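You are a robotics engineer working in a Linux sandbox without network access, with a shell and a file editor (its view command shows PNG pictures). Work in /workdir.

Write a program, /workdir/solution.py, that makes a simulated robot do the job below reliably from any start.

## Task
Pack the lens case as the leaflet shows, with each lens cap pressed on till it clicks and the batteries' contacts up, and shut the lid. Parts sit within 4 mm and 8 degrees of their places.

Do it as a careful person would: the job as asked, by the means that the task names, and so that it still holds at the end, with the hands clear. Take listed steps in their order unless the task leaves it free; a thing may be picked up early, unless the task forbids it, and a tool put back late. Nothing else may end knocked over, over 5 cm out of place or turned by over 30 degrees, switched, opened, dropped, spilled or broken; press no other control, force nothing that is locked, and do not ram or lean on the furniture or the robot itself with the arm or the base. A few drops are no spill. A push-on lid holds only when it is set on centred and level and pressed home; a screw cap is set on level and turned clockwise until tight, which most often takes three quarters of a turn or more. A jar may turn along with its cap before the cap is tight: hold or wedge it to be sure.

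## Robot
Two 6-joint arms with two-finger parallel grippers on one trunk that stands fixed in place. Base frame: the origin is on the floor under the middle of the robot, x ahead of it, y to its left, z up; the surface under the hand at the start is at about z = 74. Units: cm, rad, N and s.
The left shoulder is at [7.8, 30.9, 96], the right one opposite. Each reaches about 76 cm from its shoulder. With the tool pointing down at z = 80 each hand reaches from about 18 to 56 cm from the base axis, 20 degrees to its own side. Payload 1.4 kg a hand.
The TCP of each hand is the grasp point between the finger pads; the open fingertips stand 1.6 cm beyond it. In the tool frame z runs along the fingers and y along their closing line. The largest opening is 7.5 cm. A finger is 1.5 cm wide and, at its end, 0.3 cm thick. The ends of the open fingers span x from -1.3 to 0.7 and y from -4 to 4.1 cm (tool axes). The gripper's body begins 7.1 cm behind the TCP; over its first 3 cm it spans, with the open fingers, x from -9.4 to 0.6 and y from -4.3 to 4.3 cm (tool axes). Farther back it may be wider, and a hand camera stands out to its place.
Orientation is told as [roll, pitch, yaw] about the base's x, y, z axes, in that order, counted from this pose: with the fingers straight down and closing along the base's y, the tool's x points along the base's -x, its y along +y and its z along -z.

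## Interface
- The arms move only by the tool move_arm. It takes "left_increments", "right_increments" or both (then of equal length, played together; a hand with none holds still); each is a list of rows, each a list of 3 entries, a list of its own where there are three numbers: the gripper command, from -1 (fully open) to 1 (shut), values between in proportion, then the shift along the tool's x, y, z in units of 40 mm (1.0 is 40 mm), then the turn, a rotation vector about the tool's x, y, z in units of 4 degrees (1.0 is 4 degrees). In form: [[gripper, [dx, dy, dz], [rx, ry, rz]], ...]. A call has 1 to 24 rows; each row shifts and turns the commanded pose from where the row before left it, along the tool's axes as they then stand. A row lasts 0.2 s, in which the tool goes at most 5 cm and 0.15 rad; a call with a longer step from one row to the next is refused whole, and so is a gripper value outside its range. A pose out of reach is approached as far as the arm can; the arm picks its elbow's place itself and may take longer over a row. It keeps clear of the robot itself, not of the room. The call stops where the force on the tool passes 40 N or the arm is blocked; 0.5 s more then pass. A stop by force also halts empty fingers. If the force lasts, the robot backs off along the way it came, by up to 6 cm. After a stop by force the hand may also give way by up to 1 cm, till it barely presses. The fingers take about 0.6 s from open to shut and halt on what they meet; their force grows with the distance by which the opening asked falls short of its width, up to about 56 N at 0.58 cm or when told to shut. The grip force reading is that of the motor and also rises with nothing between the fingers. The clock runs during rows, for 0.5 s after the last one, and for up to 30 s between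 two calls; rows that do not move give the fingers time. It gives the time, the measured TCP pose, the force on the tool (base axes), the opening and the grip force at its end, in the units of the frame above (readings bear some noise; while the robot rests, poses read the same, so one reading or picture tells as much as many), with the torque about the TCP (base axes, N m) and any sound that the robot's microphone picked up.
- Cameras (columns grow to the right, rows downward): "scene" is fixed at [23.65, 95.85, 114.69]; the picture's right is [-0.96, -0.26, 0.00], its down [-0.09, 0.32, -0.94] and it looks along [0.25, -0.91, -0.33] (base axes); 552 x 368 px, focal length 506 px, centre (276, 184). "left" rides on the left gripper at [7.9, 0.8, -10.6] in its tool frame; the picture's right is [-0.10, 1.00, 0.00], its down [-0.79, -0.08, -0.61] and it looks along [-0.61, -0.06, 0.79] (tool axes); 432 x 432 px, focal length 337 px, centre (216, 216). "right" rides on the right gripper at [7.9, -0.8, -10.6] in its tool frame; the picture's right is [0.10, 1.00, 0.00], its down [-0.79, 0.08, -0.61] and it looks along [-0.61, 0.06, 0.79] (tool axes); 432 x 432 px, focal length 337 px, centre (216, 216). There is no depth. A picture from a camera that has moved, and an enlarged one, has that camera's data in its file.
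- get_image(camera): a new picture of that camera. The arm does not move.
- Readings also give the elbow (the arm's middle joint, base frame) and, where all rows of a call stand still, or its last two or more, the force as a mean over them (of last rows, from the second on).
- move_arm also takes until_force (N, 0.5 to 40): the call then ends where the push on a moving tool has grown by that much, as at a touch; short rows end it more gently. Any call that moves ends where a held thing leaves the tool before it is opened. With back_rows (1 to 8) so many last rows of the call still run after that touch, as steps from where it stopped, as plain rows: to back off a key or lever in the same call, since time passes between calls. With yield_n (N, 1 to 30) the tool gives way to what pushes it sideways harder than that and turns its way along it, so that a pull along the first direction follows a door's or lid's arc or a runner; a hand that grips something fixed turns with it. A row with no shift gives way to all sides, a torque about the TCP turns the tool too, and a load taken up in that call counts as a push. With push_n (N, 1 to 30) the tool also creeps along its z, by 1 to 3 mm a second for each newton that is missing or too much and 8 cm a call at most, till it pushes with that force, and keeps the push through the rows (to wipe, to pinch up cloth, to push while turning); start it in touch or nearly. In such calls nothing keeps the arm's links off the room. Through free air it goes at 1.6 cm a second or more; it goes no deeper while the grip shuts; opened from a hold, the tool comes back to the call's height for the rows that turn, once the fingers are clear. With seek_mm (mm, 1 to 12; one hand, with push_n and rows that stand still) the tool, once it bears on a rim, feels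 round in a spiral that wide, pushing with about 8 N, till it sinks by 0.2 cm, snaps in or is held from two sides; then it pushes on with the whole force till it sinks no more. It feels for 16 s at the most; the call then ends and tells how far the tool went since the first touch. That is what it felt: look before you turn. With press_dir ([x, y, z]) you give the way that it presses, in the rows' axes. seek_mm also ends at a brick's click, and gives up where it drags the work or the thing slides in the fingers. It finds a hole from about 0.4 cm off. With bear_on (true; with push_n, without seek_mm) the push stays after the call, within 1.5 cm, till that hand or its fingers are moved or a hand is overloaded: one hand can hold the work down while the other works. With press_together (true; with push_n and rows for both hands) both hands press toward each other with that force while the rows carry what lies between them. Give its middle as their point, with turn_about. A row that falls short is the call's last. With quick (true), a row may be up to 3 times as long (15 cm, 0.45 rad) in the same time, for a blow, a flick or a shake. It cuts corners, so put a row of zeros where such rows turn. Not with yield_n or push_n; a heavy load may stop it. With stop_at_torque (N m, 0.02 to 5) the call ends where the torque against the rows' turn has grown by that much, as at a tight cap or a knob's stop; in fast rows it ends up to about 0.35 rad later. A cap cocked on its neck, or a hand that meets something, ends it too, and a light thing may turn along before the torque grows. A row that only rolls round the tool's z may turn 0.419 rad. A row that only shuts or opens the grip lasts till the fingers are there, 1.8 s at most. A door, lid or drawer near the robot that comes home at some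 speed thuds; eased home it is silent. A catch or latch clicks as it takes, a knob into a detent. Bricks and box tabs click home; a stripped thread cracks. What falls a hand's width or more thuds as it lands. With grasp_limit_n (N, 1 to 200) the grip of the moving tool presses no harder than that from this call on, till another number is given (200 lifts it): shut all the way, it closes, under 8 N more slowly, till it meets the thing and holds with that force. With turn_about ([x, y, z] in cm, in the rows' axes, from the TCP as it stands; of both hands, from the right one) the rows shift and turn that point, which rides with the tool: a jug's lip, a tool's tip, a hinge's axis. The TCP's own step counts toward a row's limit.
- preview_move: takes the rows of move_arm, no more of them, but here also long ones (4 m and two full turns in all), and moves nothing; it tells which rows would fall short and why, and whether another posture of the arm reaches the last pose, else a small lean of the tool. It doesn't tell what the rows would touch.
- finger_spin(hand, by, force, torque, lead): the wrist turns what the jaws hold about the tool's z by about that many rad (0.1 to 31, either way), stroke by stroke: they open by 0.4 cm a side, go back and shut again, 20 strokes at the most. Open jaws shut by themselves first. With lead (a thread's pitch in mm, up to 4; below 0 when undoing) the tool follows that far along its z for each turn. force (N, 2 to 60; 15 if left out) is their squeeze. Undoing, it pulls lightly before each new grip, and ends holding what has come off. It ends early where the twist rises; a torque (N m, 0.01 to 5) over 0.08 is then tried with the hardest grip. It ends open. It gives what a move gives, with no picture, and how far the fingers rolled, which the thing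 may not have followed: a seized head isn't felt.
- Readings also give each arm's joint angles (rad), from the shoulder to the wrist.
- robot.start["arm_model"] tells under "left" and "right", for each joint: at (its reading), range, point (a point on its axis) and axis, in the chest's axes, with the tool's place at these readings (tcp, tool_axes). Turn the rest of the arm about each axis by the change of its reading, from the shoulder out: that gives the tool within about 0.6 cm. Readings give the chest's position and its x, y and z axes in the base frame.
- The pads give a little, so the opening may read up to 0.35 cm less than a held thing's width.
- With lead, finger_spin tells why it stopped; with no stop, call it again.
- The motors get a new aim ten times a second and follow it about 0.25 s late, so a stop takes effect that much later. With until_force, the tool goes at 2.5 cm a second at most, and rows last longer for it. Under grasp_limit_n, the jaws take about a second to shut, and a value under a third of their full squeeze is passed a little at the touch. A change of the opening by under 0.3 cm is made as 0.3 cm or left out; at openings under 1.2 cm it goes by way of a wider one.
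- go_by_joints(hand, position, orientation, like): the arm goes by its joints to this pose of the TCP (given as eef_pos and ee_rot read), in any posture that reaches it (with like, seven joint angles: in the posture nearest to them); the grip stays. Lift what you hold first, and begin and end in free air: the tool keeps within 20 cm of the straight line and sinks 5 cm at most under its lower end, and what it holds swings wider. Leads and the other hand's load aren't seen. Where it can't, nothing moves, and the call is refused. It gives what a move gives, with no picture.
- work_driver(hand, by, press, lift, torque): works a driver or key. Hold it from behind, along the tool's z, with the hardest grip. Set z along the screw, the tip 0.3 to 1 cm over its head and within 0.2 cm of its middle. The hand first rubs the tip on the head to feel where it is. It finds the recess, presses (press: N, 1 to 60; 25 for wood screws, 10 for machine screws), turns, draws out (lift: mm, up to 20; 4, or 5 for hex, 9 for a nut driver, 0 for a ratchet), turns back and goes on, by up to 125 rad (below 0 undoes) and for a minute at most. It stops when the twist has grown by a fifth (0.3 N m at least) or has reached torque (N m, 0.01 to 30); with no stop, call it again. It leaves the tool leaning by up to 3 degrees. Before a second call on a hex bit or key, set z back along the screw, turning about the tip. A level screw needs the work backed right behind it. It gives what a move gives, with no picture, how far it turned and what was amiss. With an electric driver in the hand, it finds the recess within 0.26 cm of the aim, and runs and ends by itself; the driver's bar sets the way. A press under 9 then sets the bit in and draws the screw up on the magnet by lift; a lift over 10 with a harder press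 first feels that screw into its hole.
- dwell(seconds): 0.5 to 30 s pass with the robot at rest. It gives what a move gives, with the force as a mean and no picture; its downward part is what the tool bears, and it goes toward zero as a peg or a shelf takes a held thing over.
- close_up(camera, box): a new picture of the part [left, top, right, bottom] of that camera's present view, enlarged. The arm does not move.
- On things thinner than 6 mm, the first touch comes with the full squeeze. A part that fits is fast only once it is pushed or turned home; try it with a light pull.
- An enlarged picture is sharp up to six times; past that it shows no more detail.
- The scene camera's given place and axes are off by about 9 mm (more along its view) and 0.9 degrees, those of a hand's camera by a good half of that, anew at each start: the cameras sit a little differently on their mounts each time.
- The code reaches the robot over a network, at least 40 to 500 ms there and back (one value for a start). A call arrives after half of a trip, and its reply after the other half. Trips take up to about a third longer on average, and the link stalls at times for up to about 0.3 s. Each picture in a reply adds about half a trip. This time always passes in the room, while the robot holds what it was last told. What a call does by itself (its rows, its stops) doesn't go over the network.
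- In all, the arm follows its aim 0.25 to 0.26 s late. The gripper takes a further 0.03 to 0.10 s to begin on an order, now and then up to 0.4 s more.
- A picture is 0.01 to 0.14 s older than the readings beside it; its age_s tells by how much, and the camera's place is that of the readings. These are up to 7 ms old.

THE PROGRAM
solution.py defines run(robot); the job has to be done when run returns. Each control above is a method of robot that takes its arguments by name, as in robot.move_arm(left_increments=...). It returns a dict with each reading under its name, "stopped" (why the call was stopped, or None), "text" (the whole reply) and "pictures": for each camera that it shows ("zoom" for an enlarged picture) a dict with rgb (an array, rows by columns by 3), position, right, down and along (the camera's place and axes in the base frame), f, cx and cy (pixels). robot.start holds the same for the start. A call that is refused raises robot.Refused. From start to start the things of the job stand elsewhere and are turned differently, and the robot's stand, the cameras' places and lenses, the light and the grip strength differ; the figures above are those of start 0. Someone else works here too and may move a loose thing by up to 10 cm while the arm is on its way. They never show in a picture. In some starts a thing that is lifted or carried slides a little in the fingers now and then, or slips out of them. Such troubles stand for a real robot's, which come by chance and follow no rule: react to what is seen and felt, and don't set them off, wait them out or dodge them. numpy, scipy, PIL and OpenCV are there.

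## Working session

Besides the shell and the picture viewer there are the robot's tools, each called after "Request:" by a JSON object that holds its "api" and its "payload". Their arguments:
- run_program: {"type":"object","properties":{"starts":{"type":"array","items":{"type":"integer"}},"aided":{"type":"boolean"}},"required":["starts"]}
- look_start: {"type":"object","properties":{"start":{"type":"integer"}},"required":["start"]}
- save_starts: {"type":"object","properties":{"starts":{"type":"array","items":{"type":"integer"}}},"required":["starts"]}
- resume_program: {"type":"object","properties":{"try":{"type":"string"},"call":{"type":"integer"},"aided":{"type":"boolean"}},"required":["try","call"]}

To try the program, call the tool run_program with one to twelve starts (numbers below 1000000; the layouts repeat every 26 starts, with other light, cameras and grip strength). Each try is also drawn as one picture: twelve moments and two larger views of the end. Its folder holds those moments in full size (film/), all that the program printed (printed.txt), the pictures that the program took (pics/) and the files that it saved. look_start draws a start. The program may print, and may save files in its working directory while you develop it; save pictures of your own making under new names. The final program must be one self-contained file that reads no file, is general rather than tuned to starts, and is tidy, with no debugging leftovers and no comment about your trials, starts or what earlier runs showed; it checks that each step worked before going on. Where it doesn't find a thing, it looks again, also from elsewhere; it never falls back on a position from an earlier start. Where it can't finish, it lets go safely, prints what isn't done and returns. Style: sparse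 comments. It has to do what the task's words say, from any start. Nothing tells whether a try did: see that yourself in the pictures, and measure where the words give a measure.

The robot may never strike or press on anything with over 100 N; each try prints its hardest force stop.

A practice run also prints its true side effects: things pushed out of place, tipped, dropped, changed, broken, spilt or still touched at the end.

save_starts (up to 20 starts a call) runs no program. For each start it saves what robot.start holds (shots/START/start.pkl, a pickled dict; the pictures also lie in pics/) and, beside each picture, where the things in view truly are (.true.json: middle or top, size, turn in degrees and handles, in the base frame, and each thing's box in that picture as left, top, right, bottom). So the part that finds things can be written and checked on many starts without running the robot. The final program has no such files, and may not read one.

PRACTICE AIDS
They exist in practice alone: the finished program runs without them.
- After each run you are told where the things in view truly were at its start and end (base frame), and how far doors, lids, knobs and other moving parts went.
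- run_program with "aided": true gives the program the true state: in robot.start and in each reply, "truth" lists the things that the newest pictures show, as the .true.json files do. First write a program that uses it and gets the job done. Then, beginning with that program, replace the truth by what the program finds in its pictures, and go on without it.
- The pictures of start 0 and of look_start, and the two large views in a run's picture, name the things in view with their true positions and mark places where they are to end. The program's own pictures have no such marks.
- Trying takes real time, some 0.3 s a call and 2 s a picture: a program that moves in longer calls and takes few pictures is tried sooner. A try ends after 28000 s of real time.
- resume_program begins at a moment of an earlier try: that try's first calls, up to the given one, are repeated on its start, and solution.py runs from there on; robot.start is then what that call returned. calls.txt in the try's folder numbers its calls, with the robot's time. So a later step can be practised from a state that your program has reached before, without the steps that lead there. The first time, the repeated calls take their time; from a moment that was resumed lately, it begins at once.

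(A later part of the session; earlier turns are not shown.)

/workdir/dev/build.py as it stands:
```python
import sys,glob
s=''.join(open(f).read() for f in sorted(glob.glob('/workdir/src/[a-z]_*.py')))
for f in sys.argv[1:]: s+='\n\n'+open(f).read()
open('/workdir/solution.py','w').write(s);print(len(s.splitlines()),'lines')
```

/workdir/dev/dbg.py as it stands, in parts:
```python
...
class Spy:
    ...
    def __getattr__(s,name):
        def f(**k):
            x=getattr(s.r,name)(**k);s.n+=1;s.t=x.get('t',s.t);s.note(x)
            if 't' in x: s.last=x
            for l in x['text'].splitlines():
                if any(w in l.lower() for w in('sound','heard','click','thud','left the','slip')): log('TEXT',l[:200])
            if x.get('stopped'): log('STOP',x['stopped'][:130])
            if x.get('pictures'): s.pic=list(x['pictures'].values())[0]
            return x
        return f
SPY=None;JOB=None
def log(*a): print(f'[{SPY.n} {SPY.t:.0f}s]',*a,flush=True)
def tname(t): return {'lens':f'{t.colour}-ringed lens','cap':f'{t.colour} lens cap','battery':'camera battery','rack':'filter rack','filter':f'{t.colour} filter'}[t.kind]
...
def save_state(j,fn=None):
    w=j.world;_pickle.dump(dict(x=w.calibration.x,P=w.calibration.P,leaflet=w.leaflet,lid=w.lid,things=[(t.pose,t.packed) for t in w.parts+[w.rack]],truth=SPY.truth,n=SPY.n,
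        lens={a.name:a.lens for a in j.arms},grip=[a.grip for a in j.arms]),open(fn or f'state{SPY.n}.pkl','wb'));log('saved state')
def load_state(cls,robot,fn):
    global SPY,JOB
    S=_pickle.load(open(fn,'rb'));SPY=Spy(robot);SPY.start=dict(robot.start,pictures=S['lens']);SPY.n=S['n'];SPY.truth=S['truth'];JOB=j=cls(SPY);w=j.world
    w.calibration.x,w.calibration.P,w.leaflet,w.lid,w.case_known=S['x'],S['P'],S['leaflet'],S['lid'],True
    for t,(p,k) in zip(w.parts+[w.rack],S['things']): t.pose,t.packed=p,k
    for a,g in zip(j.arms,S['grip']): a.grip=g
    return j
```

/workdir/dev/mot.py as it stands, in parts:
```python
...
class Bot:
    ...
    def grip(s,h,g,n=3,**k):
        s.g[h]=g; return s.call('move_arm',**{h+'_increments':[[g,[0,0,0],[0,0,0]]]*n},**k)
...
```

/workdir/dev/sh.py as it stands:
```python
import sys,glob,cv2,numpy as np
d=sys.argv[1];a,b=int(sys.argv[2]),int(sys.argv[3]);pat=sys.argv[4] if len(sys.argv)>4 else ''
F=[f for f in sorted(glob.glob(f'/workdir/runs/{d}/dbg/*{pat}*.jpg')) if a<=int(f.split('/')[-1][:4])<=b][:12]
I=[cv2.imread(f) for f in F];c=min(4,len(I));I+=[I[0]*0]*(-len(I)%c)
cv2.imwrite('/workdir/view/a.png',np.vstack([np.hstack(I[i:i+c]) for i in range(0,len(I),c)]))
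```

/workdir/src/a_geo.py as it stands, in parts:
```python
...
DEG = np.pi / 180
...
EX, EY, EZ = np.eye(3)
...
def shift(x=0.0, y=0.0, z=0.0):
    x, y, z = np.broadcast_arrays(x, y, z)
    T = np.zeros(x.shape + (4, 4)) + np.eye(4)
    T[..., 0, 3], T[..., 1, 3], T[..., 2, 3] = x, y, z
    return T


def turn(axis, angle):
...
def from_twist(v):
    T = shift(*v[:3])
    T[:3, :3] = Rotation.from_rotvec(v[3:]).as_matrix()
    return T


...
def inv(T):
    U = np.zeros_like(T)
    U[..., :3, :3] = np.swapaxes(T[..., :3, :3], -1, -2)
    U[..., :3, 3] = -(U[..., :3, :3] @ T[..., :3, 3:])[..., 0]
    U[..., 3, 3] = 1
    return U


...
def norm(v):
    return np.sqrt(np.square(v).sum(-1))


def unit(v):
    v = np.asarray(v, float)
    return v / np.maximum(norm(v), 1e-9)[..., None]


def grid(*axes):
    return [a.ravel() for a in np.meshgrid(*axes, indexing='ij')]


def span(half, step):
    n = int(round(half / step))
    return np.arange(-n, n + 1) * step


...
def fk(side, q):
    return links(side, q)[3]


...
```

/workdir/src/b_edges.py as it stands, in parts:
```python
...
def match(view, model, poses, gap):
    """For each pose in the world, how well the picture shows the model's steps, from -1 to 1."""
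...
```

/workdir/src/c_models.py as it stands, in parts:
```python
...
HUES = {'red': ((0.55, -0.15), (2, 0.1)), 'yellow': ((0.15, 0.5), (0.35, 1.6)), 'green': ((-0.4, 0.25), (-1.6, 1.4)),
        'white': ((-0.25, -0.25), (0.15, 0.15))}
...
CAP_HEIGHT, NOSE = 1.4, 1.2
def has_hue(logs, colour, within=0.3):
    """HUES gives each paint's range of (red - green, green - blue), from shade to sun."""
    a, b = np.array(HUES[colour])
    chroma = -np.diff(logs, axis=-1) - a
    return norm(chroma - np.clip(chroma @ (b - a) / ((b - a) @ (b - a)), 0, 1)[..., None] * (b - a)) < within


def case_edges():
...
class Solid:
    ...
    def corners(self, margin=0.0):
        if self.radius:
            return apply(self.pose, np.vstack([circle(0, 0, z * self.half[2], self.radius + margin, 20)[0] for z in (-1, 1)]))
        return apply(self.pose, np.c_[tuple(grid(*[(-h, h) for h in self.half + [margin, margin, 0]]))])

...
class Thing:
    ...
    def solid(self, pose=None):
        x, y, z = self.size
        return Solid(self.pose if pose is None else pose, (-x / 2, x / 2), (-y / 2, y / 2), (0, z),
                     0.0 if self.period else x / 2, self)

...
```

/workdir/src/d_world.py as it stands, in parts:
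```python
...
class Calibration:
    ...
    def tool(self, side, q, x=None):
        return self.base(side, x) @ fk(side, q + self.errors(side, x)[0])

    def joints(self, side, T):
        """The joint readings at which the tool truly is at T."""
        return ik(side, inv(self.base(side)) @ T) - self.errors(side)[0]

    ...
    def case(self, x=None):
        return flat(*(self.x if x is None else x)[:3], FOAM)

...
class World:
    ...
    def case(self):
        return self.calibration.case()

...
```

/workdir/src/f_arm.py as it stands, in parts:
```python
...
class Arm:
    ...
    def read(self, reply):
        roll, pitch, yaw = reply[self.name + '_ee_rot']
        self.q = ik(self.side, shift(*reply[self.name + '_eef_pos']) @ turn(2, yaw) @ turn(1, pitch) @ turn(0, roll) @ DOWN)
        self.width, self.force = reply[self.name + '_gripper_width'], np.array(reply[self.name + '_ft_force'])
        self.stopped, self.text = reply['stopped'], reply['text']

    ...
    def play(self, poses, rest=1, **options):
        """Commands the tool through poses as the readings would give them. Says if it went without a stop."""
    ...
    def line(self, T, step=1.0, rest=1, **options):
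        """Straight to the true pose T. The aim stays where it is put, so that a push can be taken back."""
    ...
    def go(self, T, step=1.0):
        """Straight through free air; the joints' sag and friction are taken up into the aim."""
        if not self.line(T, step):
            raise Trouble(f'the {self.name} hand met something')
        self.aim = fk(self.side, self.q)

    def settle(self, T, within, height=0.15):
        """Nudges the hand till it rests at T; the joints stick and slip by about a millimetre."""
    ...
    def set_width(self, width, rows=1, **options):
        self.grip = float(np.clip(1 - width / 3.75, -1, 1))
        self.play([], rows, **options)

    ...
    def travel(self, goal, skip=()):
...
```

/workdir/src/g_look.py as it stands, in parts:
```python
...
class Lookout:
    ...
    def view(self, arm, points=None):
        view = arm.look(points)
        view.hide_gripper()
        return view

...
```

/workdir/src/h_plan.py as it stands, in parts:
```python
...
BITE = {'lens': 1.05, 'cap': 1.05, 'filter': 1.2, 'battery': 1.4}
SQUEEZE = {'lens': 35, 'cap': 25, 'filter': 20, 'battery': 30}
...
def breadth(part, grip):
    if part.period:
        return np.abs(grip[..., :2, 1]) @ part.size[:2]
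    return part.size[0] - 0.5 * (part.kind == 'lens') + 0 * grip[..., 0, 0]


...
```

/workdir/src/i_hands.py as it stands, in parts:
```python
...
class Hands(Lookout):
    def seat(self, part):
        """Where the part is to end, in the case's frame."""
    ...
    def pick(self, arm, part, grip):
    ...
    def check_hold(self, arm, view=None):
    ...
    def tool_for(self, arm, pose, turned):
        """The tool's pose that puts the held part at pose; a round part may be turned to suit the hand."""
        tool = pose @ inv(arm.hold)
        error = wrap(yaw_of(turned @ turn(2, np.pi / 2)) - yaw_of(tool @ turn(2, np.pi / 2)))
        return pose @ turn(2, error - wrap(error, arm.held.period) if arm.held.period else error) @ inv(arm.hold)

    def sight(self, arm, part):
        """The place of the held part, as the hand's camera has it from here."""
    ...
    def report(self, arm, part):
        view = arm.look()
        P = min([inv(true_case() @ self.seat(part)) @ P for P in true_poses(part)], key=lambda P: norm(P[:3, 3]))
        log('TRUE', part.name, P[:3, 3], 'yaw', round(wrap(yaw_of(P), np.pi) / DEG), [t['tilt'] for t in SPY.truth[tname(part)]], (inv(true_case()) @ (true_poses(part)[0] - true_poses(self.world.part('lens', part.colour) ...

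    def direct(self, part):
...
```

```bash
cd /workdir && python - <<'E'
import re
s=open('src/c_models.py').read()
s=s.replace("""    a, b = np.array(HUES[colour])
    chroma = -np.diff(logs, axis=-1) - a
    return norm(chroma - np.clip(chroma @ (b - a) / ((b - a) @ (b - a)), 0, 1)[..., None] * (b - a)) < within
""","""    a, b = np.array(HUES[colour])
    chroma = -np.diff(logs, axis=-1) - a
    bleached = np.clip(logs.max(-1) - 0.3, 0, 0.3) * (colour == 'yellow')
    return norm(chroma - np.clip(chroma @ (b - a) / ((b - a) @ (b - a)), -bleached, 1)[..., None] * (b - a)) < within
""").replace("HUES gives each paint's range of (red - green, green - blue), from shade to sun.","HUES gives each paint's range of (red - green, green - blue); yellow is paler still in full sun.")
open('src/c_models.py','w').write(s)
s=open('dev/dbg.py').read()
s=s.replace("""            if 't' in x: s.last=x
""","""            if 't' in x: s.last=x
            if name!='get_image' and name!='close_up' and JOB is not None:
                for a in JOB.arms:
                    if a.name+'_increments' in k:
                        c=copy.copy(a);c.read(x);rows=k[a.name+'_increments']
                        print(s.n,round(s.t,1),a.name,len(rows),'at',c.tool[:3,3],'off',fk(a.side,c.q)[:3,3]-a.aim[:3,3],'F',c.force,'w',c.width,{q:v for q,v in k.items() if 'incr' not in q},file=open('trace.txt','a'))
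                        if len(k)>1: print('   ',x['text'][:600].replace('\\n',' | '),file=open('trace.txt','a'))
""")
open('dev/dbg.py','w').write(s)
E
cat > dev/x4.py <<'E'
def hold_search(j,arm):
    part=arm.held;view=j.view(arm,part.solid(arm.tool@arm.hold).corners(0.6))
    x,z,a=grid(span(0.4,0.1),span(0.3,0.1),span(24*DEG,3*DEG))
    H=shift(x,0,z+1.1)@turn(1,a)@shift(z=-1.1)@arm.hold
    arm.hold=H[match(view,part.model,view.tool@H,0.1).argmax()]
    j.check_hold(arm,view)
def run(robot):
    j=load_state(Hands,robot,'/workdir/runs/017_start22/state195.pkl');w=j.world
    SQUEEZE['cap']=50;BITE['cap']=1.15
    try:
        for k,mode in ((5,'hook'),(4,'hook'),(6,'seek')):
            p=w.parts[k];cost,arm,grip,planned=j.direct(p);log('PLAN',p.name,round(cost,2),arm.name,np.degrees(np.arccos(-grip[2,2])).round(),breadth(p,grip))
            if cost>99: continue
            j.pick(arm,p,grip)
            goal=w.case@j.seat(p);target=lambda up:shift(z=up)@j.tool_for(arm,goal,planned)
            where=lambda:(inv(goal)@arm.tool@arm.hold)[:3,3]
            arm.travel(arm.joints(target(3)));goal=j.sight(arm,p)
            arm.go(target(NOSE+0.8));arm.settle(target(NOSE+0.8),0.15,0.25);goal=j.sight(arm,p)
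            save_state(j)
            if mode=='hook':
                near=unit(arm.tool[:3,0]*[1,1,0]);side=np.cross(EZ,near)
                def tilted(up,out,ang):
                    c=goal[:3,3]+EZ*up;return shift(*(c+near*out))@from_twist(np.r_[0,0,0,side*ang])@shift(*-c)@target(up)
                arm.go(tilted(NOSE+0.7,0.35,9*DEG),0.4);arm.settle(tilted(NOSE+0.7,0.35,9*DEG),0.1);log('tilted',where());j.report(arm,p)
                for up,out,ang in((NOSE+0.05,0.35,9),(NOSE+0.05,-0.5,9),(NOSE-0.3,-0.5,2),(0.3,-0.2,0),(-0.3,0,0)):
                    arm.line(tilted(up,out,ang*DEG),0.2);log('step',up,out,ang,where(),arm.force);j.report(arm,p)
                hold_search(j,arm)
                for up in(-1.5,-2.5,-3.5,-4.5,-5.5,-6.5):
                    ok=arm.line(target(up),0.4);log('down',up,where(),arm.force,arm.width)
                    if not ok or 'click' in arm.text: break
                arm.line(target(where()[2]),0.6)
            else:
                arm.go(target(NOSE+0.3),0.3);arm.settle(target(NOSE+0.3),0.08);log('at',where());j.report(arm,p)
                arm.play([],3,push_n=25,seek_mm=4,press_dir=(-arm.tool[2,:3]).tolist());arm.aim=fk(arm.side,arm.q);log('seek',where(),arm.force,arm.text[:500])
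            j.report(arm,p);hold_search(j,arm)
            arm.set_width(arm.width+1.0,2);arm.held,p.pose,p.packed=None,w.case@j.seat(p),True
            arm.go(shift(z=4)@arm.tool);j.report(arm,p);save_state(j)
    except Exception: _tb.print_exc()
E
python dev/build.py dev/dbg.py dev/x4.py
```

```text
1470 lines
```

Request:
{"api": "resume_program", "payload": {"try": "017_start22", "call": 195, "aided": true}}

```text
start 22: the program ran to its end; ended at 501 s after 129 calls; force stops 0; side effects: none; picture: runs/018_start22/film.png
truly, at the start (base frame, cm): lens case middle [38.1, 0.0, 75.9], turned -90.0 degrees; red-ringed lens middle [30.7, 25.0, 76.4], turned -84.0 degrees; yellow-ringed lens middle [50.8, 41.0, 76.6], turned 71.0 degrees; green-ringed lens middle [35.1, 42.7, 76.7], turned -130.0 degrees; white-ringed lens middle [30.1, 34.7, 76.9], turned -120.0 degrees; orange filter middle [47.4, 24.5, 77.1], turned -111.0 degrees; blue filter middle [50.4, 32.4, 77.1], turned -111.0 degrees; grey filter middle [48.9, 28.5, 77.1], turned -111.0 degrees; camera battery middle [58.7, -30.3, 76.6], turned 54.0 degrees; camera battery middle [46.2, -25.8, 76.6], turned -128.0 degrees; red lens cap middle [27.2, -23.6, 74.7], turned -163.0 degrees; yellow lens cap middle [53.9, -21.9, 74.7], turned 44.0 degrees; green lens cap middle [35.4, -23.4, 74.7], turned 60.0 degrees; lens case lid middle [54.0, -0.1, 85.5], turned to 108.0 degrees (shut 0.0, open 108.0); filter rack middle [48.9, 28.5, 75.0], turned -111.0 degrees
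truly, at the end (base frame, cm): lens case middle [38.2, 0.0, 75.9], turned -90.0 degrees; red-ringed lens middle [43.8, 10.6, 77.2], turned -157.0 degrees; yellow-ringed lens middle [43.6, 3.3, 77.4], turned -44.0 degrees; green-ringed lens middle [43.6, -4.1, 77.5], turned 140.0 degrees; white-ringed lens middle [30.1, 34.7, 76.9], turned -120.0 degrees; orange filter middle [47.4, 24.5, 77.1], turned -111.0 degrees; camera battery middle [58.7, -30.3, 76.6], turned 54.0 degrees; camera battery middle [46.2, -25.8, 76.6], turned -128.0 degrees; red lens cap middle [43.8, 10.6, 79.2], turned -92.0 degrees; yellow lens cap middle [45.2, 4.3, 79.8], turned 149.0 degrees; green lens cap middle [43.6, -4.1, 79.9], turned 113.0 degrees; lens case lid middle [54.1, -0.1, 85.5], turned to 108.0 degrees (shut 0.0, open 108.0); filter rack middle [48.9, 28.5, 75.0], turned -111.0 degrees
truly, parts that move: lens case lid turns from 0 (shut) to 108 (open) degrees: 108 at the start, 108 to 108 on the way, 108 at the end
-1.5 [-0.    0.09  0.16] [-2.4  0.4  8.5] 5.4
[287 446s] down -2.5 [0.01 0.07 0.09] [-3.4  1.8 13.5] 5.4
[288 448s] down -3.5 [-0.01  0.09  0.  ] [-5.6  2.  19.2] 5.4
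[289 449s] down -4.5 [-0.02  0.11 -0.07] [-8.5  4.1 24.3] 5.4
[290 451s] down -5.5 [-0.02  0.15 -0.18] [-10.5   3.4  29.6] 5.4
[291 452s] down -6.5 [-0.09  0.   -0.6 ] [-12.7   6.6  33.4] 5.4
[293 455s] TRUE red cap [0.12 0.2  0.1 ] yaw -2 [1] [0.  0.1 3.7]
[294 455s] hold red cap s0.87 n39 change [ 0.26  0.03 -0.28] [ 0.36  5.62 -0.12] centre [0.67 0.07 0.79] lean 10.6
[297 459s] TRUE red cap [0.12 0.1  0.1 ] yaw -2 [0] [0.  0.  3.7]
[297 459s] saved state
[297 459s] PLAN green cap 0.94 right 0.0 4.7
[301 469s] refit green cap m0.86 s0.92 moved [ 0.06  0.09 -0.02]
[304 475s] gripped 4.56 4.7
[306 477s] hold green cap s0.73 n30 change [-0.   -0.04  0.02] [ 0.07 -0.05  0.  ] centre [0.04 0.02 0.94] lean 0.5
[308 482s] case [-0.05 -0.01  0.02  0.04  0.02  0.02]
[309 482s] hold green cap s0.87 n34 change [-0.04  0.03  0.08] [-0.17 -1.52  0.01] centre [0.03 0.05 1.02] lean 2.2
[309 482s] lens s0.72 n42 [0.12 0.03 0.01] cap [-0.08  0.37  3.32]
[313 486s] case [ 0.06  0.01 -0.02 -0.   -0.08 -0.03]
[314 486s] hold green cap s0.69 n27 change [-0.06 -0.01  0.07] [-0.2  -0.92 -0.  ] centre [-0.02  0.04  1.09] lean 0.6
[314 486s] lens s0.89 n42 [0.12 0.04 0.01] cap [-0.2  -0.09  1.83]
[314 486s] saved state
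[317 490s] at [ 0.   -0.03  1.47]
[318 490s] TRUE green cap [ 0.22 -0.1   1.4 ] yaw 23 [2] [-0.  -0.1  5.7]
[319 497s] TEXT heard: snap
[319 497s] STOP stopped in row 3 (right hand): it sank and bears again, or is held from two sides; the commanded pose is now the measured one
[319 497s] seek [-0.23 -0.02  0.23] [0.9 1.1 0.7] t: 497.0
left_eef_pos: [19.65, 42.63, 105.9]
left_ee_rot: [0.002, -0.22, 0.749]
left_ft_force: [0.4, -0.7, -0.2]
left_mean force: [0.88, 0.15, 0.48]
left_ft_torque: [0.01, 0.03, -0.01]
left_gripper_width: 6.39
left_finger_force: 0.0
left_joint angles: [-0.745, -0.304, 0.0, 1.744, 1.48, 1.574, 0.003]
left_elbow: [1.71, 26.01, 121.18]
right_eef_pos: [43.5, -3.42, 81.26]
right_ee_rot: [-0.005, 0.021, 1.571]
right_ft_force: [0.9, 1.1, 0.7]
right_mean force: [-1.01, 0.26, 7.98]
right_ft_torque: [-0.0
[320 497s] TRUE green cap [ 0.02 -0.1   0.1 ] yaw 23 [2] [-0.1  0.   4.4]
[321 497s] hold green cap s0.64 n29 change [ 0.31 -0.1  -0.32] [ 0.05 -1.43  0.05] centre [ 0.62 -0.06  0.87] lean 25.7
[324 501s] TRUE green cap [ 0.22 -0.1   0.1 ] yaw 23 [0] [0.  0.  4.4]
[324 501s] saved state
```

```bash
cd /workdir && cut -c1-200 runs/018_start22/printed.txt | head -90; grep -n -A1 "push_n" runs/018_start22/trace.txt | cut -c1-900; head -16 runs/018_start22/trace.txt | cut -c1-160
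```

```text
[195 0s] PLAN yellow cap 2.06 right 8.0 5.1
[200 326s] refit yellow cap m1.00 s1.00 moved [0.09 0.03 0.18]
[207 337s] gripped 4.98 5.1
[209 339s] hold yellow cap s0.95 n42 change [-0.13 -0.1  -0.08] [ 0.01  0.51 -0.01] centre [-0.05  0.02  0.93] lean 1.1
[212 350s] case [-0.01  0.07  0.04  0.04  0.21 -0.09]
[213 350s] hold yellow cap s0.86 n38 change [ 0.01 -0.01  0.  ] [ 0.51 -0.2  -0.18] centre [-0.04  0.01  0.93] lean 1.4
[213 350s] lens s0.83 n54 [ 0.02 -0.08  0.02] cap [-0.1  -0.05  3.54]
[215 352s] case [-0.02  0.07  0.05  0.07  0.18 -0.07]
[216 352s] hold yellow cap s0.79 n34 change [ 0.01 -0.   -0.02] [ 0.34  0.24 -0.11] centre [-0.03  0.01  0.91] lean 0.4
[216 352s] lens s0.96 n49 [ 0.03 -0.08  0.03] cap [ 0.15 -0.07  1.98]
[216 352s] saved state
[218 356s] tilted [ 0.38 -0.04  1.76]
[219 356s] TRUE yellow cap [ 0.62 -0.1   1.  ] yaw 80 [9] [ 0.5 -0.1  5. ]
[220 357s] step 1.25 0.35 9 [0.25 0.03 1.5 ] [2.1 1.4 0.9]
[221 357s] TRUE yellow cap [0.52 0.   0.8 ] yaw 80 [10] [ 0.4 -0.   4.8]
[222 360s] step 1.25 -0.5 9 [-0.62  0.2   2.1 ] [-2.9 -0.8  0.2]
[223 360s] TRUE yellow cap [-0.28  0.3   1.4 ] yaw 80 [10] [-0.4  0.3  5.4]
[224 362s] step 0.8999999999999999 -0.5 2 [-0.58  0.27  1.64] [-1.8 -2.2  0.2]
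[225 362s] TRUE yellow cap [-0.28  0.4   1.3 ] yaw 80 [4] [-0.4  0.4  5.3]
[226 364s] step 0.3 -0.2 0 [-0.47  0.46  1.38] [-4.6 -3.7  1.9]
[227 364s] TRUE yellow cap [-0.28  0.5   1.2 ] yaw 80 [2] [-0.4  0.5  5.2]
[228 366s] step -0.3 0 0 [-0.51  0.41  1.39] [ 0.9 -0.2  4. ]
[229 366s] TRUE yellow cap [-0.28  0.5   1.2 ] yaw 80 [2] [-0.4  0.5  5.2]
[230 366s] hold yellow cap s0.86 n38 change [-0.05 -0.01  0.16] [-0.06 -1.24  0.02] centre [0.03 0.   0.77] lean 1.1
[231 368s] down -1.5 [-0.37  0.48  1.48] [0.7 1.1 7. ] 4.98
[232 370s] down -2.5 [-0.3   0.51  1.38] [-7.9 -5.2  9.9] 4.98
[233 372s] down -3.5 [-0.43  0.45  1.34] [-3.4 -2.3 12.7] 4.98
[234 373s] down -4.5 [-0.52  0.47  1.24] [ 0.4  0.8 16.7] 4.98
[235 375s] down -5.5 [-0.55  0.52  1.19] [-1.6 -2.3 18.4] 4.98
[236 376s] down -6.5 [-0.56  0.56  1.14] [-1.5 -2.1 23. ] 4.98
[238 380s] TRUE yellow cap [-0.38  0.6   2.3 ] yaw 80 [1] [-0.4  0.6  6.3]
[239 380s] hold yellow cap s0.89 n41 change [-0.13  0.01  0.27] [-0.11 -0.79  0.05] centre [-0.    0.01  0.84] lean 2.0
[242 385s] TRUE yellow cap [-1.08  1.6  -1.9 ] yaw 72 [39] [-1.1  1.6  2.1]
[242 385s] saved state
[242 385s] PLAN red cap 2.09 left 24.0 5.5
[248 400s] refit red cap m1.00 s1.00 moved [-0.12 -0.22  0.07]
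[257 412s] gripped 5.4 5.5
[259 414s] hold red cap s1.00 n49 change [ 0.24  0.03 -0.11] [-0.25 -0.35  0.25] centre [0.02 0.02 1.04] lean 1.0
[261 420s] case [-0.08  0.25  0.06  0.25 -0.04  0.22]
[262 420s] hold red cap s0.88 n42 change [ 0.05  0.02 -0.1 ] [ 0.24 -0.58 -0.24] centre [0.07 0.05 0.94] lean 1.0
[262 420s] lens s0.83 n38 [0.12 0.04 0.02] cap [ 0.33 -0.3   3.49]
[266 424s] case [-0.1   0.17  0.    0.14  0.05  0.16]
[267 424s] hold red cap s0.92 n44 change [-0.01 -0.01  0.02] [ 0.02 -0.12 -0.02] centre [0.07 0.04 0.95] lean 0.4
[267 424s] lens s0.97 n34 [0.12 0.04 0.04] cap [-0.    0.09  1.98]
[267 424s] saved state
[273 432s] tilted [-0.01 -0.4   1.91]
[274 432s] TRUE red cap [ 0.12 -0.4   1.4 ] yaw -2 [7] [-0.1 -0.5  5. ]
[275 434s] step 1.25 0.35 9 [-0.03 -0.37  1.66] [-0.3  0.9  0.9]
[276 434s] TRUE red cap [ 0.02 -0.3   1.1 ] yaw -1 [8] [-0.2 -0.4  4.7]
[277 436s] step 1.25 -0.5 9 [0.06 0.24 1.57] [-2.2  0.6  0.6]
[278 436s] TRUE red cap [0.32 0.2  1.1 ] yaw -2 [8] [0.1 0.1 4.7]
[279 438s] step 0.8999999999999999 -0.5 2 [0.03 0.23 1.28] [-2.8  0.9 -0.6]
[280 438s] TRUE red cap [0.22 0.3  1.1 ] yaw -2 [1] [0.  0.2 4.7]
[281 440s] step 0.3 -0.2 0 [0.01 0.19 1.15] [-2.   1.3  2.4]
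[282 440s] TRUE red cap [0.22 0.3  1.  ] yaw -2 [1] [0.  0.2 4.6]
[283 442s] step -0.3 0 0 [0.04 0.14 1.05] [-0.9 -0.3  4.5]
[284 442s] TRUE red cap [0.22 0.3  1.  ] yaw -2 [1] [0.  0.2 4.6]
[285 442s] hold red cap s0.96 n47 change [ 0.    0.   -0.03] [-0.19  0.56  0.18] centre [0.06 0.04 0.93] lean 0.9
[286 445s] TEXT heard: snap
[286 445s] down -1.5 [-0.    0.09  0.16] [-2.4  0.4  8.5] 5.4
[287 446s] down -2.5 [0.01 0.07 0.09] [-3.4  1.8 13.5] 5.4
[288 448s] down -3.5 [-0.01  0.09  0.  ] [-5.6  2.  19.2] 5.4
[289 449s] down -4.5 [-0.02  0.11 -0.07] [-8.5  4.1 24.3] 5.4
[290 451s] down -5.5 [-0.02  0.15 -0.18] [-10.5   3.4  29.6] 5.4
[291 452s] down -6.5 [-0.09  0.   -0.6 ] [-12.7   6.6  33.4] 5.4
[293 455s] TRUE red cap [0.12 0.2  0.1 ] yaw -2 [1] [0.  0.1 3.7]
[294 455s] hold red cap s0.87 n39 change [ 0.26  0.03 -0.28] [ 0.36  5.62 -0.12] centre [0.67 0.07 0.79] lean 10.6
[297 459s] TRUE red cap [0.12 0.1  0.1 ] yaw -2 [0] [0.  0.  3.7]
[297 459s] saved state
[297 459s] PLAN green cap 0.94 right 0.0 4.7
[301 469s] refit green cap m0.86 s0.92 moved [ 0.06  0.09 -0.02]
[304 475s] gripped 4.56 4.7
[306 477s] hold green cap s0.73 n30 change [-0.   -0.04  0.02] [ 0.07 -0.05  0.  ] centre [0.04 0.02 0.94] lean 0.5
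[308 482s] case [-0.05 -0.01  0.02  0.04  0.02  0.02]
[309 482s] hold green cap s0.87 n34 change [-0.04  0.03  0.08] [-0.17 -1.52  0.01] centre [0.03 0.05 1.02] lean 2.2
[309 482s] lens s0.72 n42 [0.12 0.03 0.01] cap [-0.08  0.37  3.32]
[313 486s] case [ 0.06  0.01 -0.02 -0.   -0.08 -0.03]
[314 486s] hold green cap s0.69 n27 change [-0.06 -0.01  0.07] [-0.2  -0.92 -0.  ] centre [-0.02  0.04  1.09] lean 0.6
[314 486s] lens s0.89 n42 [0.12 0.04 0.01] cap [-0.2  -0.09  1.83]
[314 486s] saved state
[317 490s] at [ 0.   -0.03  1.47]
[318 490s] TRUE green cap [ 0.22 -0.1   1.4 ] yaw 23 [2] [-0.  -0.1  5.7]
[319 497s] TEXT heard: snap
[319 497s] STOP stopped in row 3 (right hand): it sank and bears again, or is held from two sides; the commanded pose is now the measured one
[319 497s] seek [-0.23 -0.02  0.23] [0.9 1.1 0.7] t: 497.0
left_eef_pos: [19.65, 42.63, 105.9]
left_ee_rot: [0.002, -0.22, 0.749]
left_ft_force: [0.4, -0.7, -0.2]
left_mean force: [0.88, 0.15, 0.48]
left_ft_torque: [0.01, 0.03, -0.01]
88:319 497.0 right 3 at [43.4  -3.78 81.32] off [-0.01  0.24 -1.23] F [0.9 1.1 0.7] w 4.56 {'push_n': 25, 'seek_mm': 4, 'press_dir': [-0.044823359870332716, 0.0008509307081690389, 0.9989945657143809]}
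89-    t: 497.0 | left_eef_pos: [19.65, 42.63, 105.9] | left_ee_rot: [0.002, -0.22, 0.749] | left_ft_force: [0.4, -0.7, -0.2] | left_mean force: [0.88, 0.15, 0.48] | left_ft_torque: [0.01, 0.03, -0.01] | left_gripper_width: 6.39 | left_finger_force: 0.0 | left_joint angles: [-0.745, -0.304, 0.0, 1.744, 1.48, 1.574, 0.003] | left_elbow: [1.71, 26.01, 121.18] | right_eef_pos: [43.5, -3.42, 81.26] | right_ee_rot: [-0.005, 0.021, 1.571] | right_ft_force: [0.9, 1.1, 0.7] | right_mean force: [-1.01, 0.26, 7.98] | right_ft_torque: [-0.09, 0.03, -0.01] | right_gripper_width: 4.56 | right_finger_force: 54.0 | right_joint angles: [0.696, 0.997
196 319.7 left 24 at [ 21.88  41.59 105.75] off [-0.01  0.08  0.06] F [3.2 1.  4. ] w 4.98 {}
197 321.3 left 4 at [ 19.15  42.65 105.9 ] off [0.09 0.27 0.18] F [1.4 0.1 1.5] w 4.98 {}
198 322.4 right 1 at [ 19.48 -42.54 105.58] off [0.02 0.04 0.  ] F [-0.1 -1.   0.7] w 6.81 {'grasp_limit_n': 50}
    t: 322.4 | left_eef_pos: [19.66, 42.92, 105.87] | left_ee_rot: [-0.015, -0.211, 0.745] | left_ft_force: [2.3, 0.5, 1.0] | left_mean force: [0.72, 0.53, 1.08
199 326.4 right 16 at [ 53.12 -21.39  82.92] off [-0.18 -0.    0.32] F [-1.7 -1.1  0.1] w 6.81 {}
201 329.0 right 7 at [ 53.8  -21.46  78.02] off [0.13 0.11 0.27] F [1.6 0.6 1.8] w 6.81 {}
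202 330.7 right 5 at [ 53.73 -21.6   75.94] off [-0.03  0.04 -0.16] F [-0.2  0.3  1.5] w 6.81 {}
203 331.6 right 1 at [ 53.74 -21.61  75.96] off [-0.01  0.02 -0.1 ] F [0.4 1.3 0.4] w 6.81 {}
204 332.6 right 1 at [ 53.73 -21.61  75.96] off [-0.03  0.03 -0.21] F [ 1.2  0.3 -0.2] w 6.81 {}
205 333.6 right 1 at [ 53.7  -21.47  75.98] off [-0.08  0.19 -0.3 ] F [-5.2 -1.4  0.3] w 6.81 {}
206 334.5 right 1 at [ 53.81 -21.65  76.13] off [-0.02  0.14 -0.24] F [0.4 1.3 0.1] w 6.81 {}
207 336.6 right 6 at [ 53.77 -21.78  76.09] off [-0.04 -0.13 -0.04] F [1.3 0.  0.6] w 4.98 {}
208 338.6 right 6 at [ 53.76 -21.81  77.83] off [-0.02 -0.02 -0.77] F [-0.4  0.6 -0.7] w 4.98 {}
210 345.2 right 24 at [ 54.76   2.03 102.77] off [-0.3   0.09 -0.03] F [-1.2 -0.2 -3.6] w 4.98 {}
211 349.5 right 18 at [43.33  3.3  84.22] off [-0.05  0.04  0.61] F [-2.3 -1.5  0.2] w 4.98 {}
214 351.7 right 3 at [43.35  3.09 82.68] off [-0.04 -0.13 -0.02] F [-2.2 -1.8  0.1] w 4.98 {}
```

```bash
cd /workdir && ls runs/018_start22/dbg && python dev/sh.py 018_start22 195 330 hold
```

```text
0200_refit.jpg
0209_hold.jpg
0212_case.jpg
0213_hold.jpg
0213_lens.jpg
0215_case.jpg
0216_hold.jpg
0216_lens.jpg
0230_hold.jpg
0239_hold.jpg
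0248_refit.jpg
0259_hold.jpg
0261_case.jpg
0262_hold.jpg
0262_lens.jpg
0266_case.jpg
0267_hold.jpg
0267_lens.jpg
0285_hold.jpg
0294_hold.jpg
0301_refit.jpg
0306_hold.jpg
0308_case.jpg
0309_hold.jpg
0309_lens.jpg
0313_case.jpg
0314_hold.jpg
0314_lens.jpg
0321_hold.jpg
```

View /workdir/view/a.png

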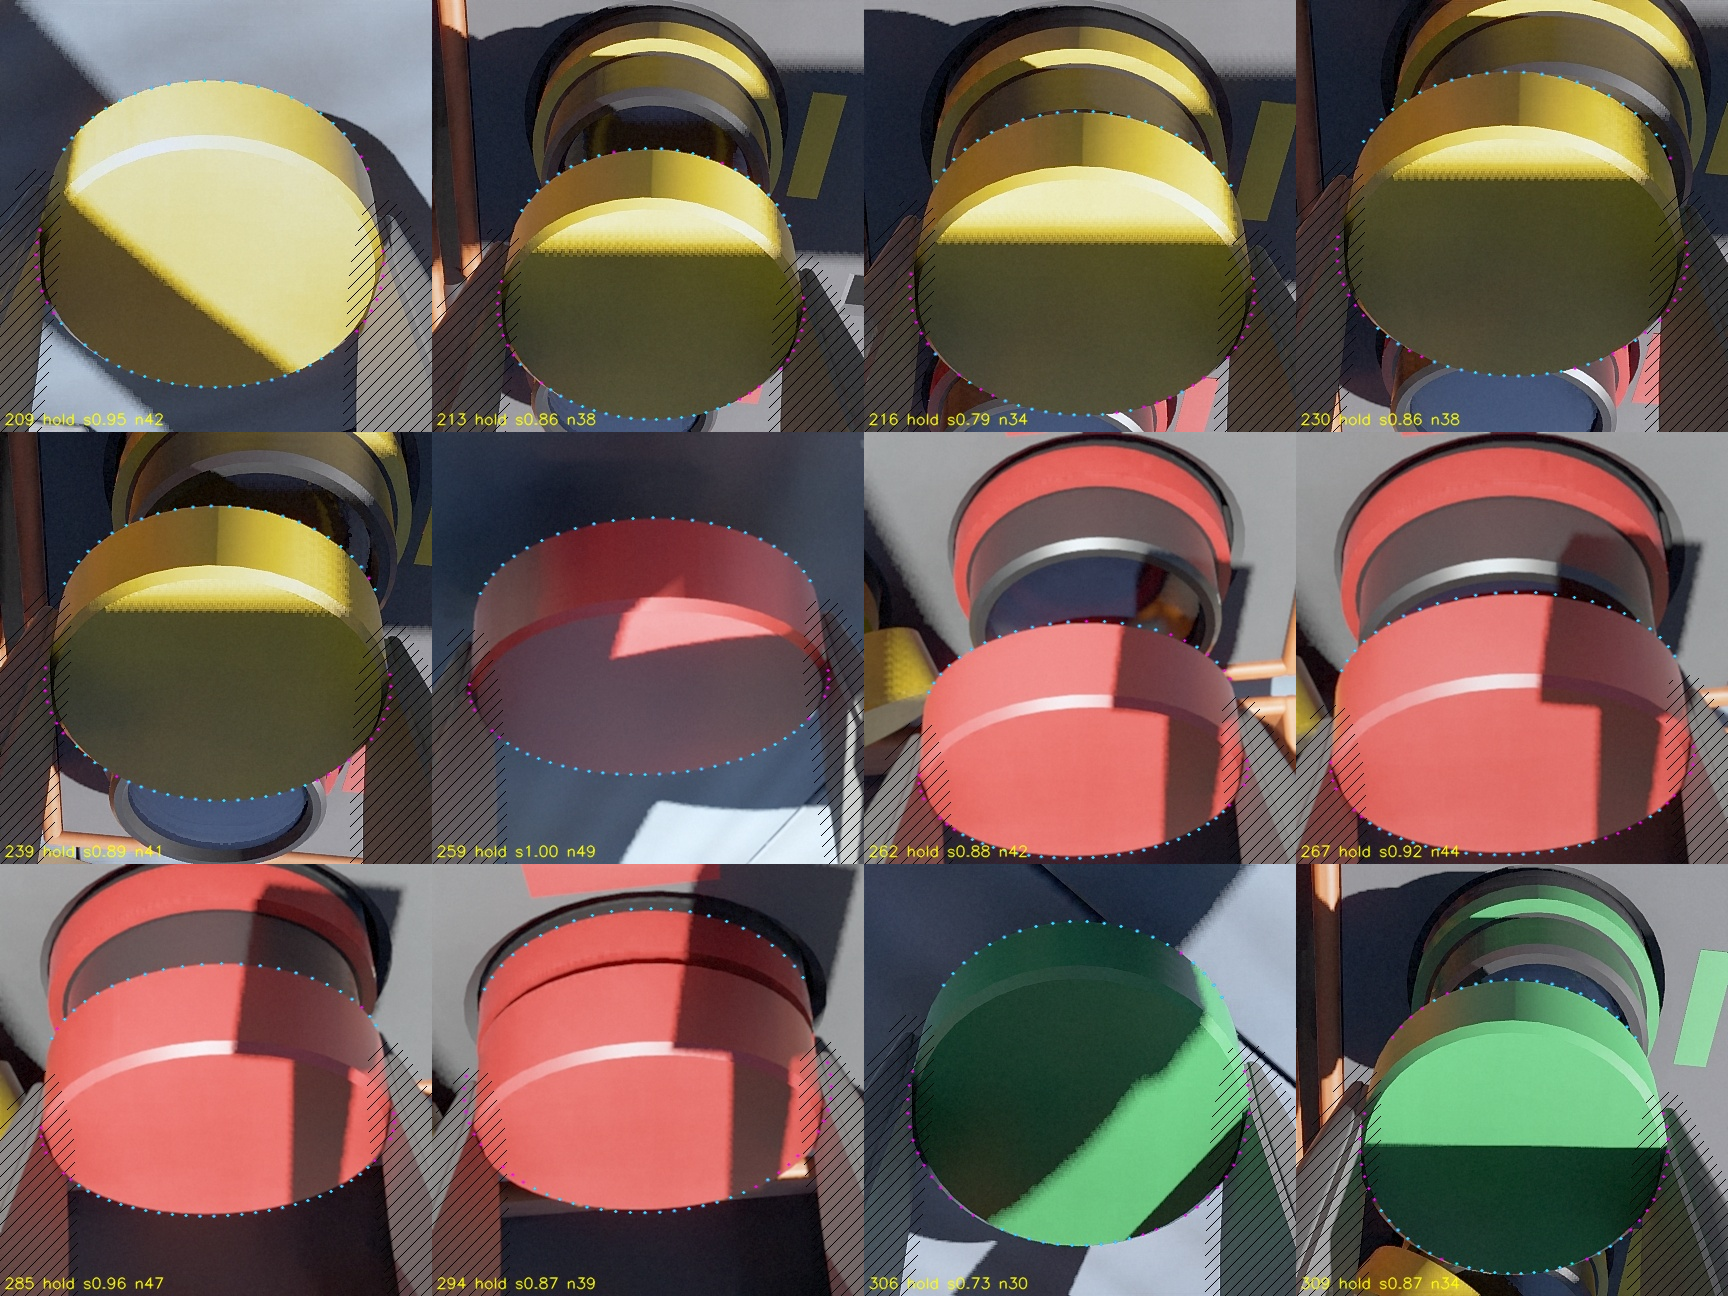

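```bash
cd /workdir && grep -E "^(24[7-9]|25[0-9]|30[0-9]|31[0-9]) " runs/018_start22/trace.txt | cut -c1-110; cat dev/x3.py dev/mot.py | cut -c1-220
```

```text
247 400.2 left 1 at [ 26.58 -21.73  82.26] off [ 0.09 -0.08 -0.35] F [-0.2  3.7 -0.7] w 7.2 {}
249 402.6 left 6 at [ 26.92 -22.68  78.06] off [0.24 0.21 0.36] F [ 0.6 -0.4  2.5] w 7.2 {}
250 403.8 left 2 at [ 26.85 -22.88  77.6 ] off [ 0.16  0.   -0.1 ] F [-2.3  5.   0.1] w 7.2 {}
251 405.3 left 4 at [ 26.6  -23.09  76.  ] off [-0.2   0.13 -0.05] F [-1.3  2.1  0.5] w 7.2 {}
252 406.3 left 1 at [ 26.79 -23.43  76.1 ] off [ 0.04 -0.24  0.1 ] F [-1.6  5.5  0.7] w 7.2 {}
253 407.4 left 1 at [ 26.96 -23.26  75.87] off [ 0.2  -0.23 -0.09] F [-3.2  8.7  2.5] w 7.2 {}
254 408.4 left 1 at [ 26.72 -23.38  75.95] off [ 0.08 -0.39 -0.13] F [ 2.5 -3.5  0. ] w 7.2 {}
255 409.3 left 1 at [ 26.79 -23.36  76.  ] off [ 0.09 -0.49 -0.15] F [ 3.4 -7.7  0. ] w 7.2 {}
256 410.3 left 1 at [ 26.91 -23.27  76.02] off [ 0.2  -0.5  -0.14] F [  5.4 -12.3  -1.9] w 7.2 {}
257 412.4 left 6 at [ 26.73 -22.99  75.93] off [-0.18  0.27 -0.09] F [ 1.5 -2.4 -0.8] w 5.4 {}
258 414.4 left 6 at [ 26.5  -22.63  77.64] off [-0.25  0.35 -0.81] F [ 2.4 -2.2 -1. ] w 5.4 {}
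300 468.6 right 13 at [ 35.42 -23.16  82.65] off [0.19 0.21 0.05] F [-0.5  0.1  0.8] w 6.36 {}
302 471.1 right 7 at [ 35.12 -23.3   77.54] off [-0.16 -0.02  0.07] F [-0.2  0.   0.7] w 6.36 {}
303 472.6 right 4 at [ 35.32 -23.27  75.79] off [ 0.03  0.01 -0.03] F [-0.3  0.4  0.4] w 6.36 {}
304 474.8 right 6 at [ 35.36 -23.3   75.79] off [ 0.04 -0.03  0.  ] F [-1.   0.3  0.5] w 4.56 {}
305 476.8 right 6 at [ 35.21 -23.32  77.89] off [-0.15 -0.02 -0.41] F [ 0.1  0.9 -1.1] w 4.56 {}
307 481.5 right 17 at [43.76 -3.85 84.38] off [ 0.42 -0.05  0.44] F [-2.3 -1.9 -0.5] w 4.56 {}
310 483.7 right 3 at [43.16 -3.84 83.32] off [-0.24  0.02  0.27] F [-0.7 -1.4  1.3] w 4.56 {}
311 484.7 right 1 at [43.16 -3.9  83.04] off [-0.18 -0.05 -0.08] F [-1.7 -2.   0.5] w 4.56 {}
312 485.7 right 1 at [43.33 -3.82 82.92] off [-0.19 -0.   -0.2 ] F [-5.3 -4.9 -0.5] w 4.56 {}
315 488.1 right 3 at [43.42 -3.88 82.66] off [0.01 0.12 0.07] F [-1.2 -0.5  0.5] w 4.56 {}
316 489.1 right 1 at [43.33 -4.02 82.51] off [-0.09 -0.05 -0.15] F [ 0.7  1.6 -0.2] w 4.56 {}
317 490.0 right 1 at [43.4  -4.   82.56] off [-0.09 -0.05 -0.17] F [-3.7 -4.   0.9] w 4.56 {}
319 497.0 right 3 at [43.4  -3.78 81.32] off [-0.01  0.24 -1.23] F [0.9 1.1 0.7] w 4.56 {'push_n': 25, 'seek_m
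def run(robot):
    global SPY,JOB
    SPY=Spy(robot);JOB=j=Hands(SPY);a=j.arms[0]
    a.travel(np.array([0.3,0.45,1.55,1.0,0.1,0.3]));q0=a.q.copy();T0=fk(-1,q0)
    def qq():
        r=SPY.last['right_joint angles'];return np.array([r[0],r[1],r[3],r[4],r[5]-np.pi/2,r[6]])
    def show(tag): print(tag,(fk(-1,a.q)-T0)[:3,3]*10,((a.q-q0)*1000).round(),((qq()-q0)*1000).round())
    for k in range(4): a.play([],1);show('still')
    for n in (1,6):
      for k in range(5):
        a.play([fk(-1,q0+0.03)]*3+[fk(-1,q0+0.03*(1-(i+1)/n)) for i in range(n)],1);show(f'joint{n}')
    for k in range(5):
        a.play([shift(z=1.5)@T0]*3+[shift(z=1.5*(1-(i+1)/3))@T0 for i in range(3)],1);show('down')
    for k in range(3): a.read(SPY.dwell(seconds=1));show('dwell')
    for k in range(10): a.play([shift(x=0.05*k)@T0],0);show(f'x {0.5*k}')
import numpy as np, pickle, time
from kin import *
class Bot:
    def __init__(s,robot):
        s.r=robot; s.last=robot.start; s.g={'left':-1.,'right':-1.}; s.log=[]
    def pose(s,h): return np.array(s.last[h+'_eef_pos']),rpy2R(s.last[h+'_ee_rot'])
    def call(s,name,**k):
        r=getattr(s.r,name)(**k)
        if 't' in r: s.last=r
        return r
    def path(s,h,poses,step=2.5,turn=0.12,hold=1,**k):
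        p,R=s.pose(h); rows=[]
        for P,Q in poses:
            P=np.array(P,float); w=logR(R.T@Q)
            n=max(1,int(np.ceil(max(np.linalg.norm(P-p)/step,np.linalg.norm(w)/turn))))
            for i in range(n):
                rows.append([s.g[h],list((R@rv(w*i/n)).T@(P-p)/n/4),list(np.degrees(w)/n/4)])
            p,R=P,Q
        rows+=[[s.g[h],[0,0,0],[0,0,0]]]*hold
        for i in range(0,len(rows),24):
            r=s.call('move_arm',**{h+'_increments':rows[i:i+24]},**k)
            if r['stopped']: print('STOP',r['stopped']); break
        return r
    def go(s,h,p,R,**k): return s.path(h,[(p,R)],**k)
    def goj(s,h,p,R,**k):
        q0=ik(h,*s.pose(h)); q1=ik(h,np.array(p,float),R)
        n=max(1,int(np.abs(q1-q0).max()/0.1)+1)
        return s.path(h,[fk(h,q0+(q1-q0)*(i+1)/n)[:2] for i in range(n)],step=4,turn=0.145,**k)
    def grip(s,h,g,n=3,**k):
        s.g[h]=g; return s.call('move_arm',**{h+'_increments':[[g,[0,0,0],[0,0,0]]]*n},**k)
    def shot(s,h,box=None,tag=''):
        r=s.r.get_image(camera=h) if box is None else s.r.close_up(camera=h,box=box)
        p=r['pictures'][h if box is None else 'zoom']
        s.log.append(dict(cam=h,tag=tag,pic=p,read={k:v for k,v in s.last.items() if k not in('pictures','text','arm_model')},truth=r.get('truth')))
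        return p
    def save(s,fn='log.pkl'): pickle.dump(s.log,open(fn,'wb'))
```

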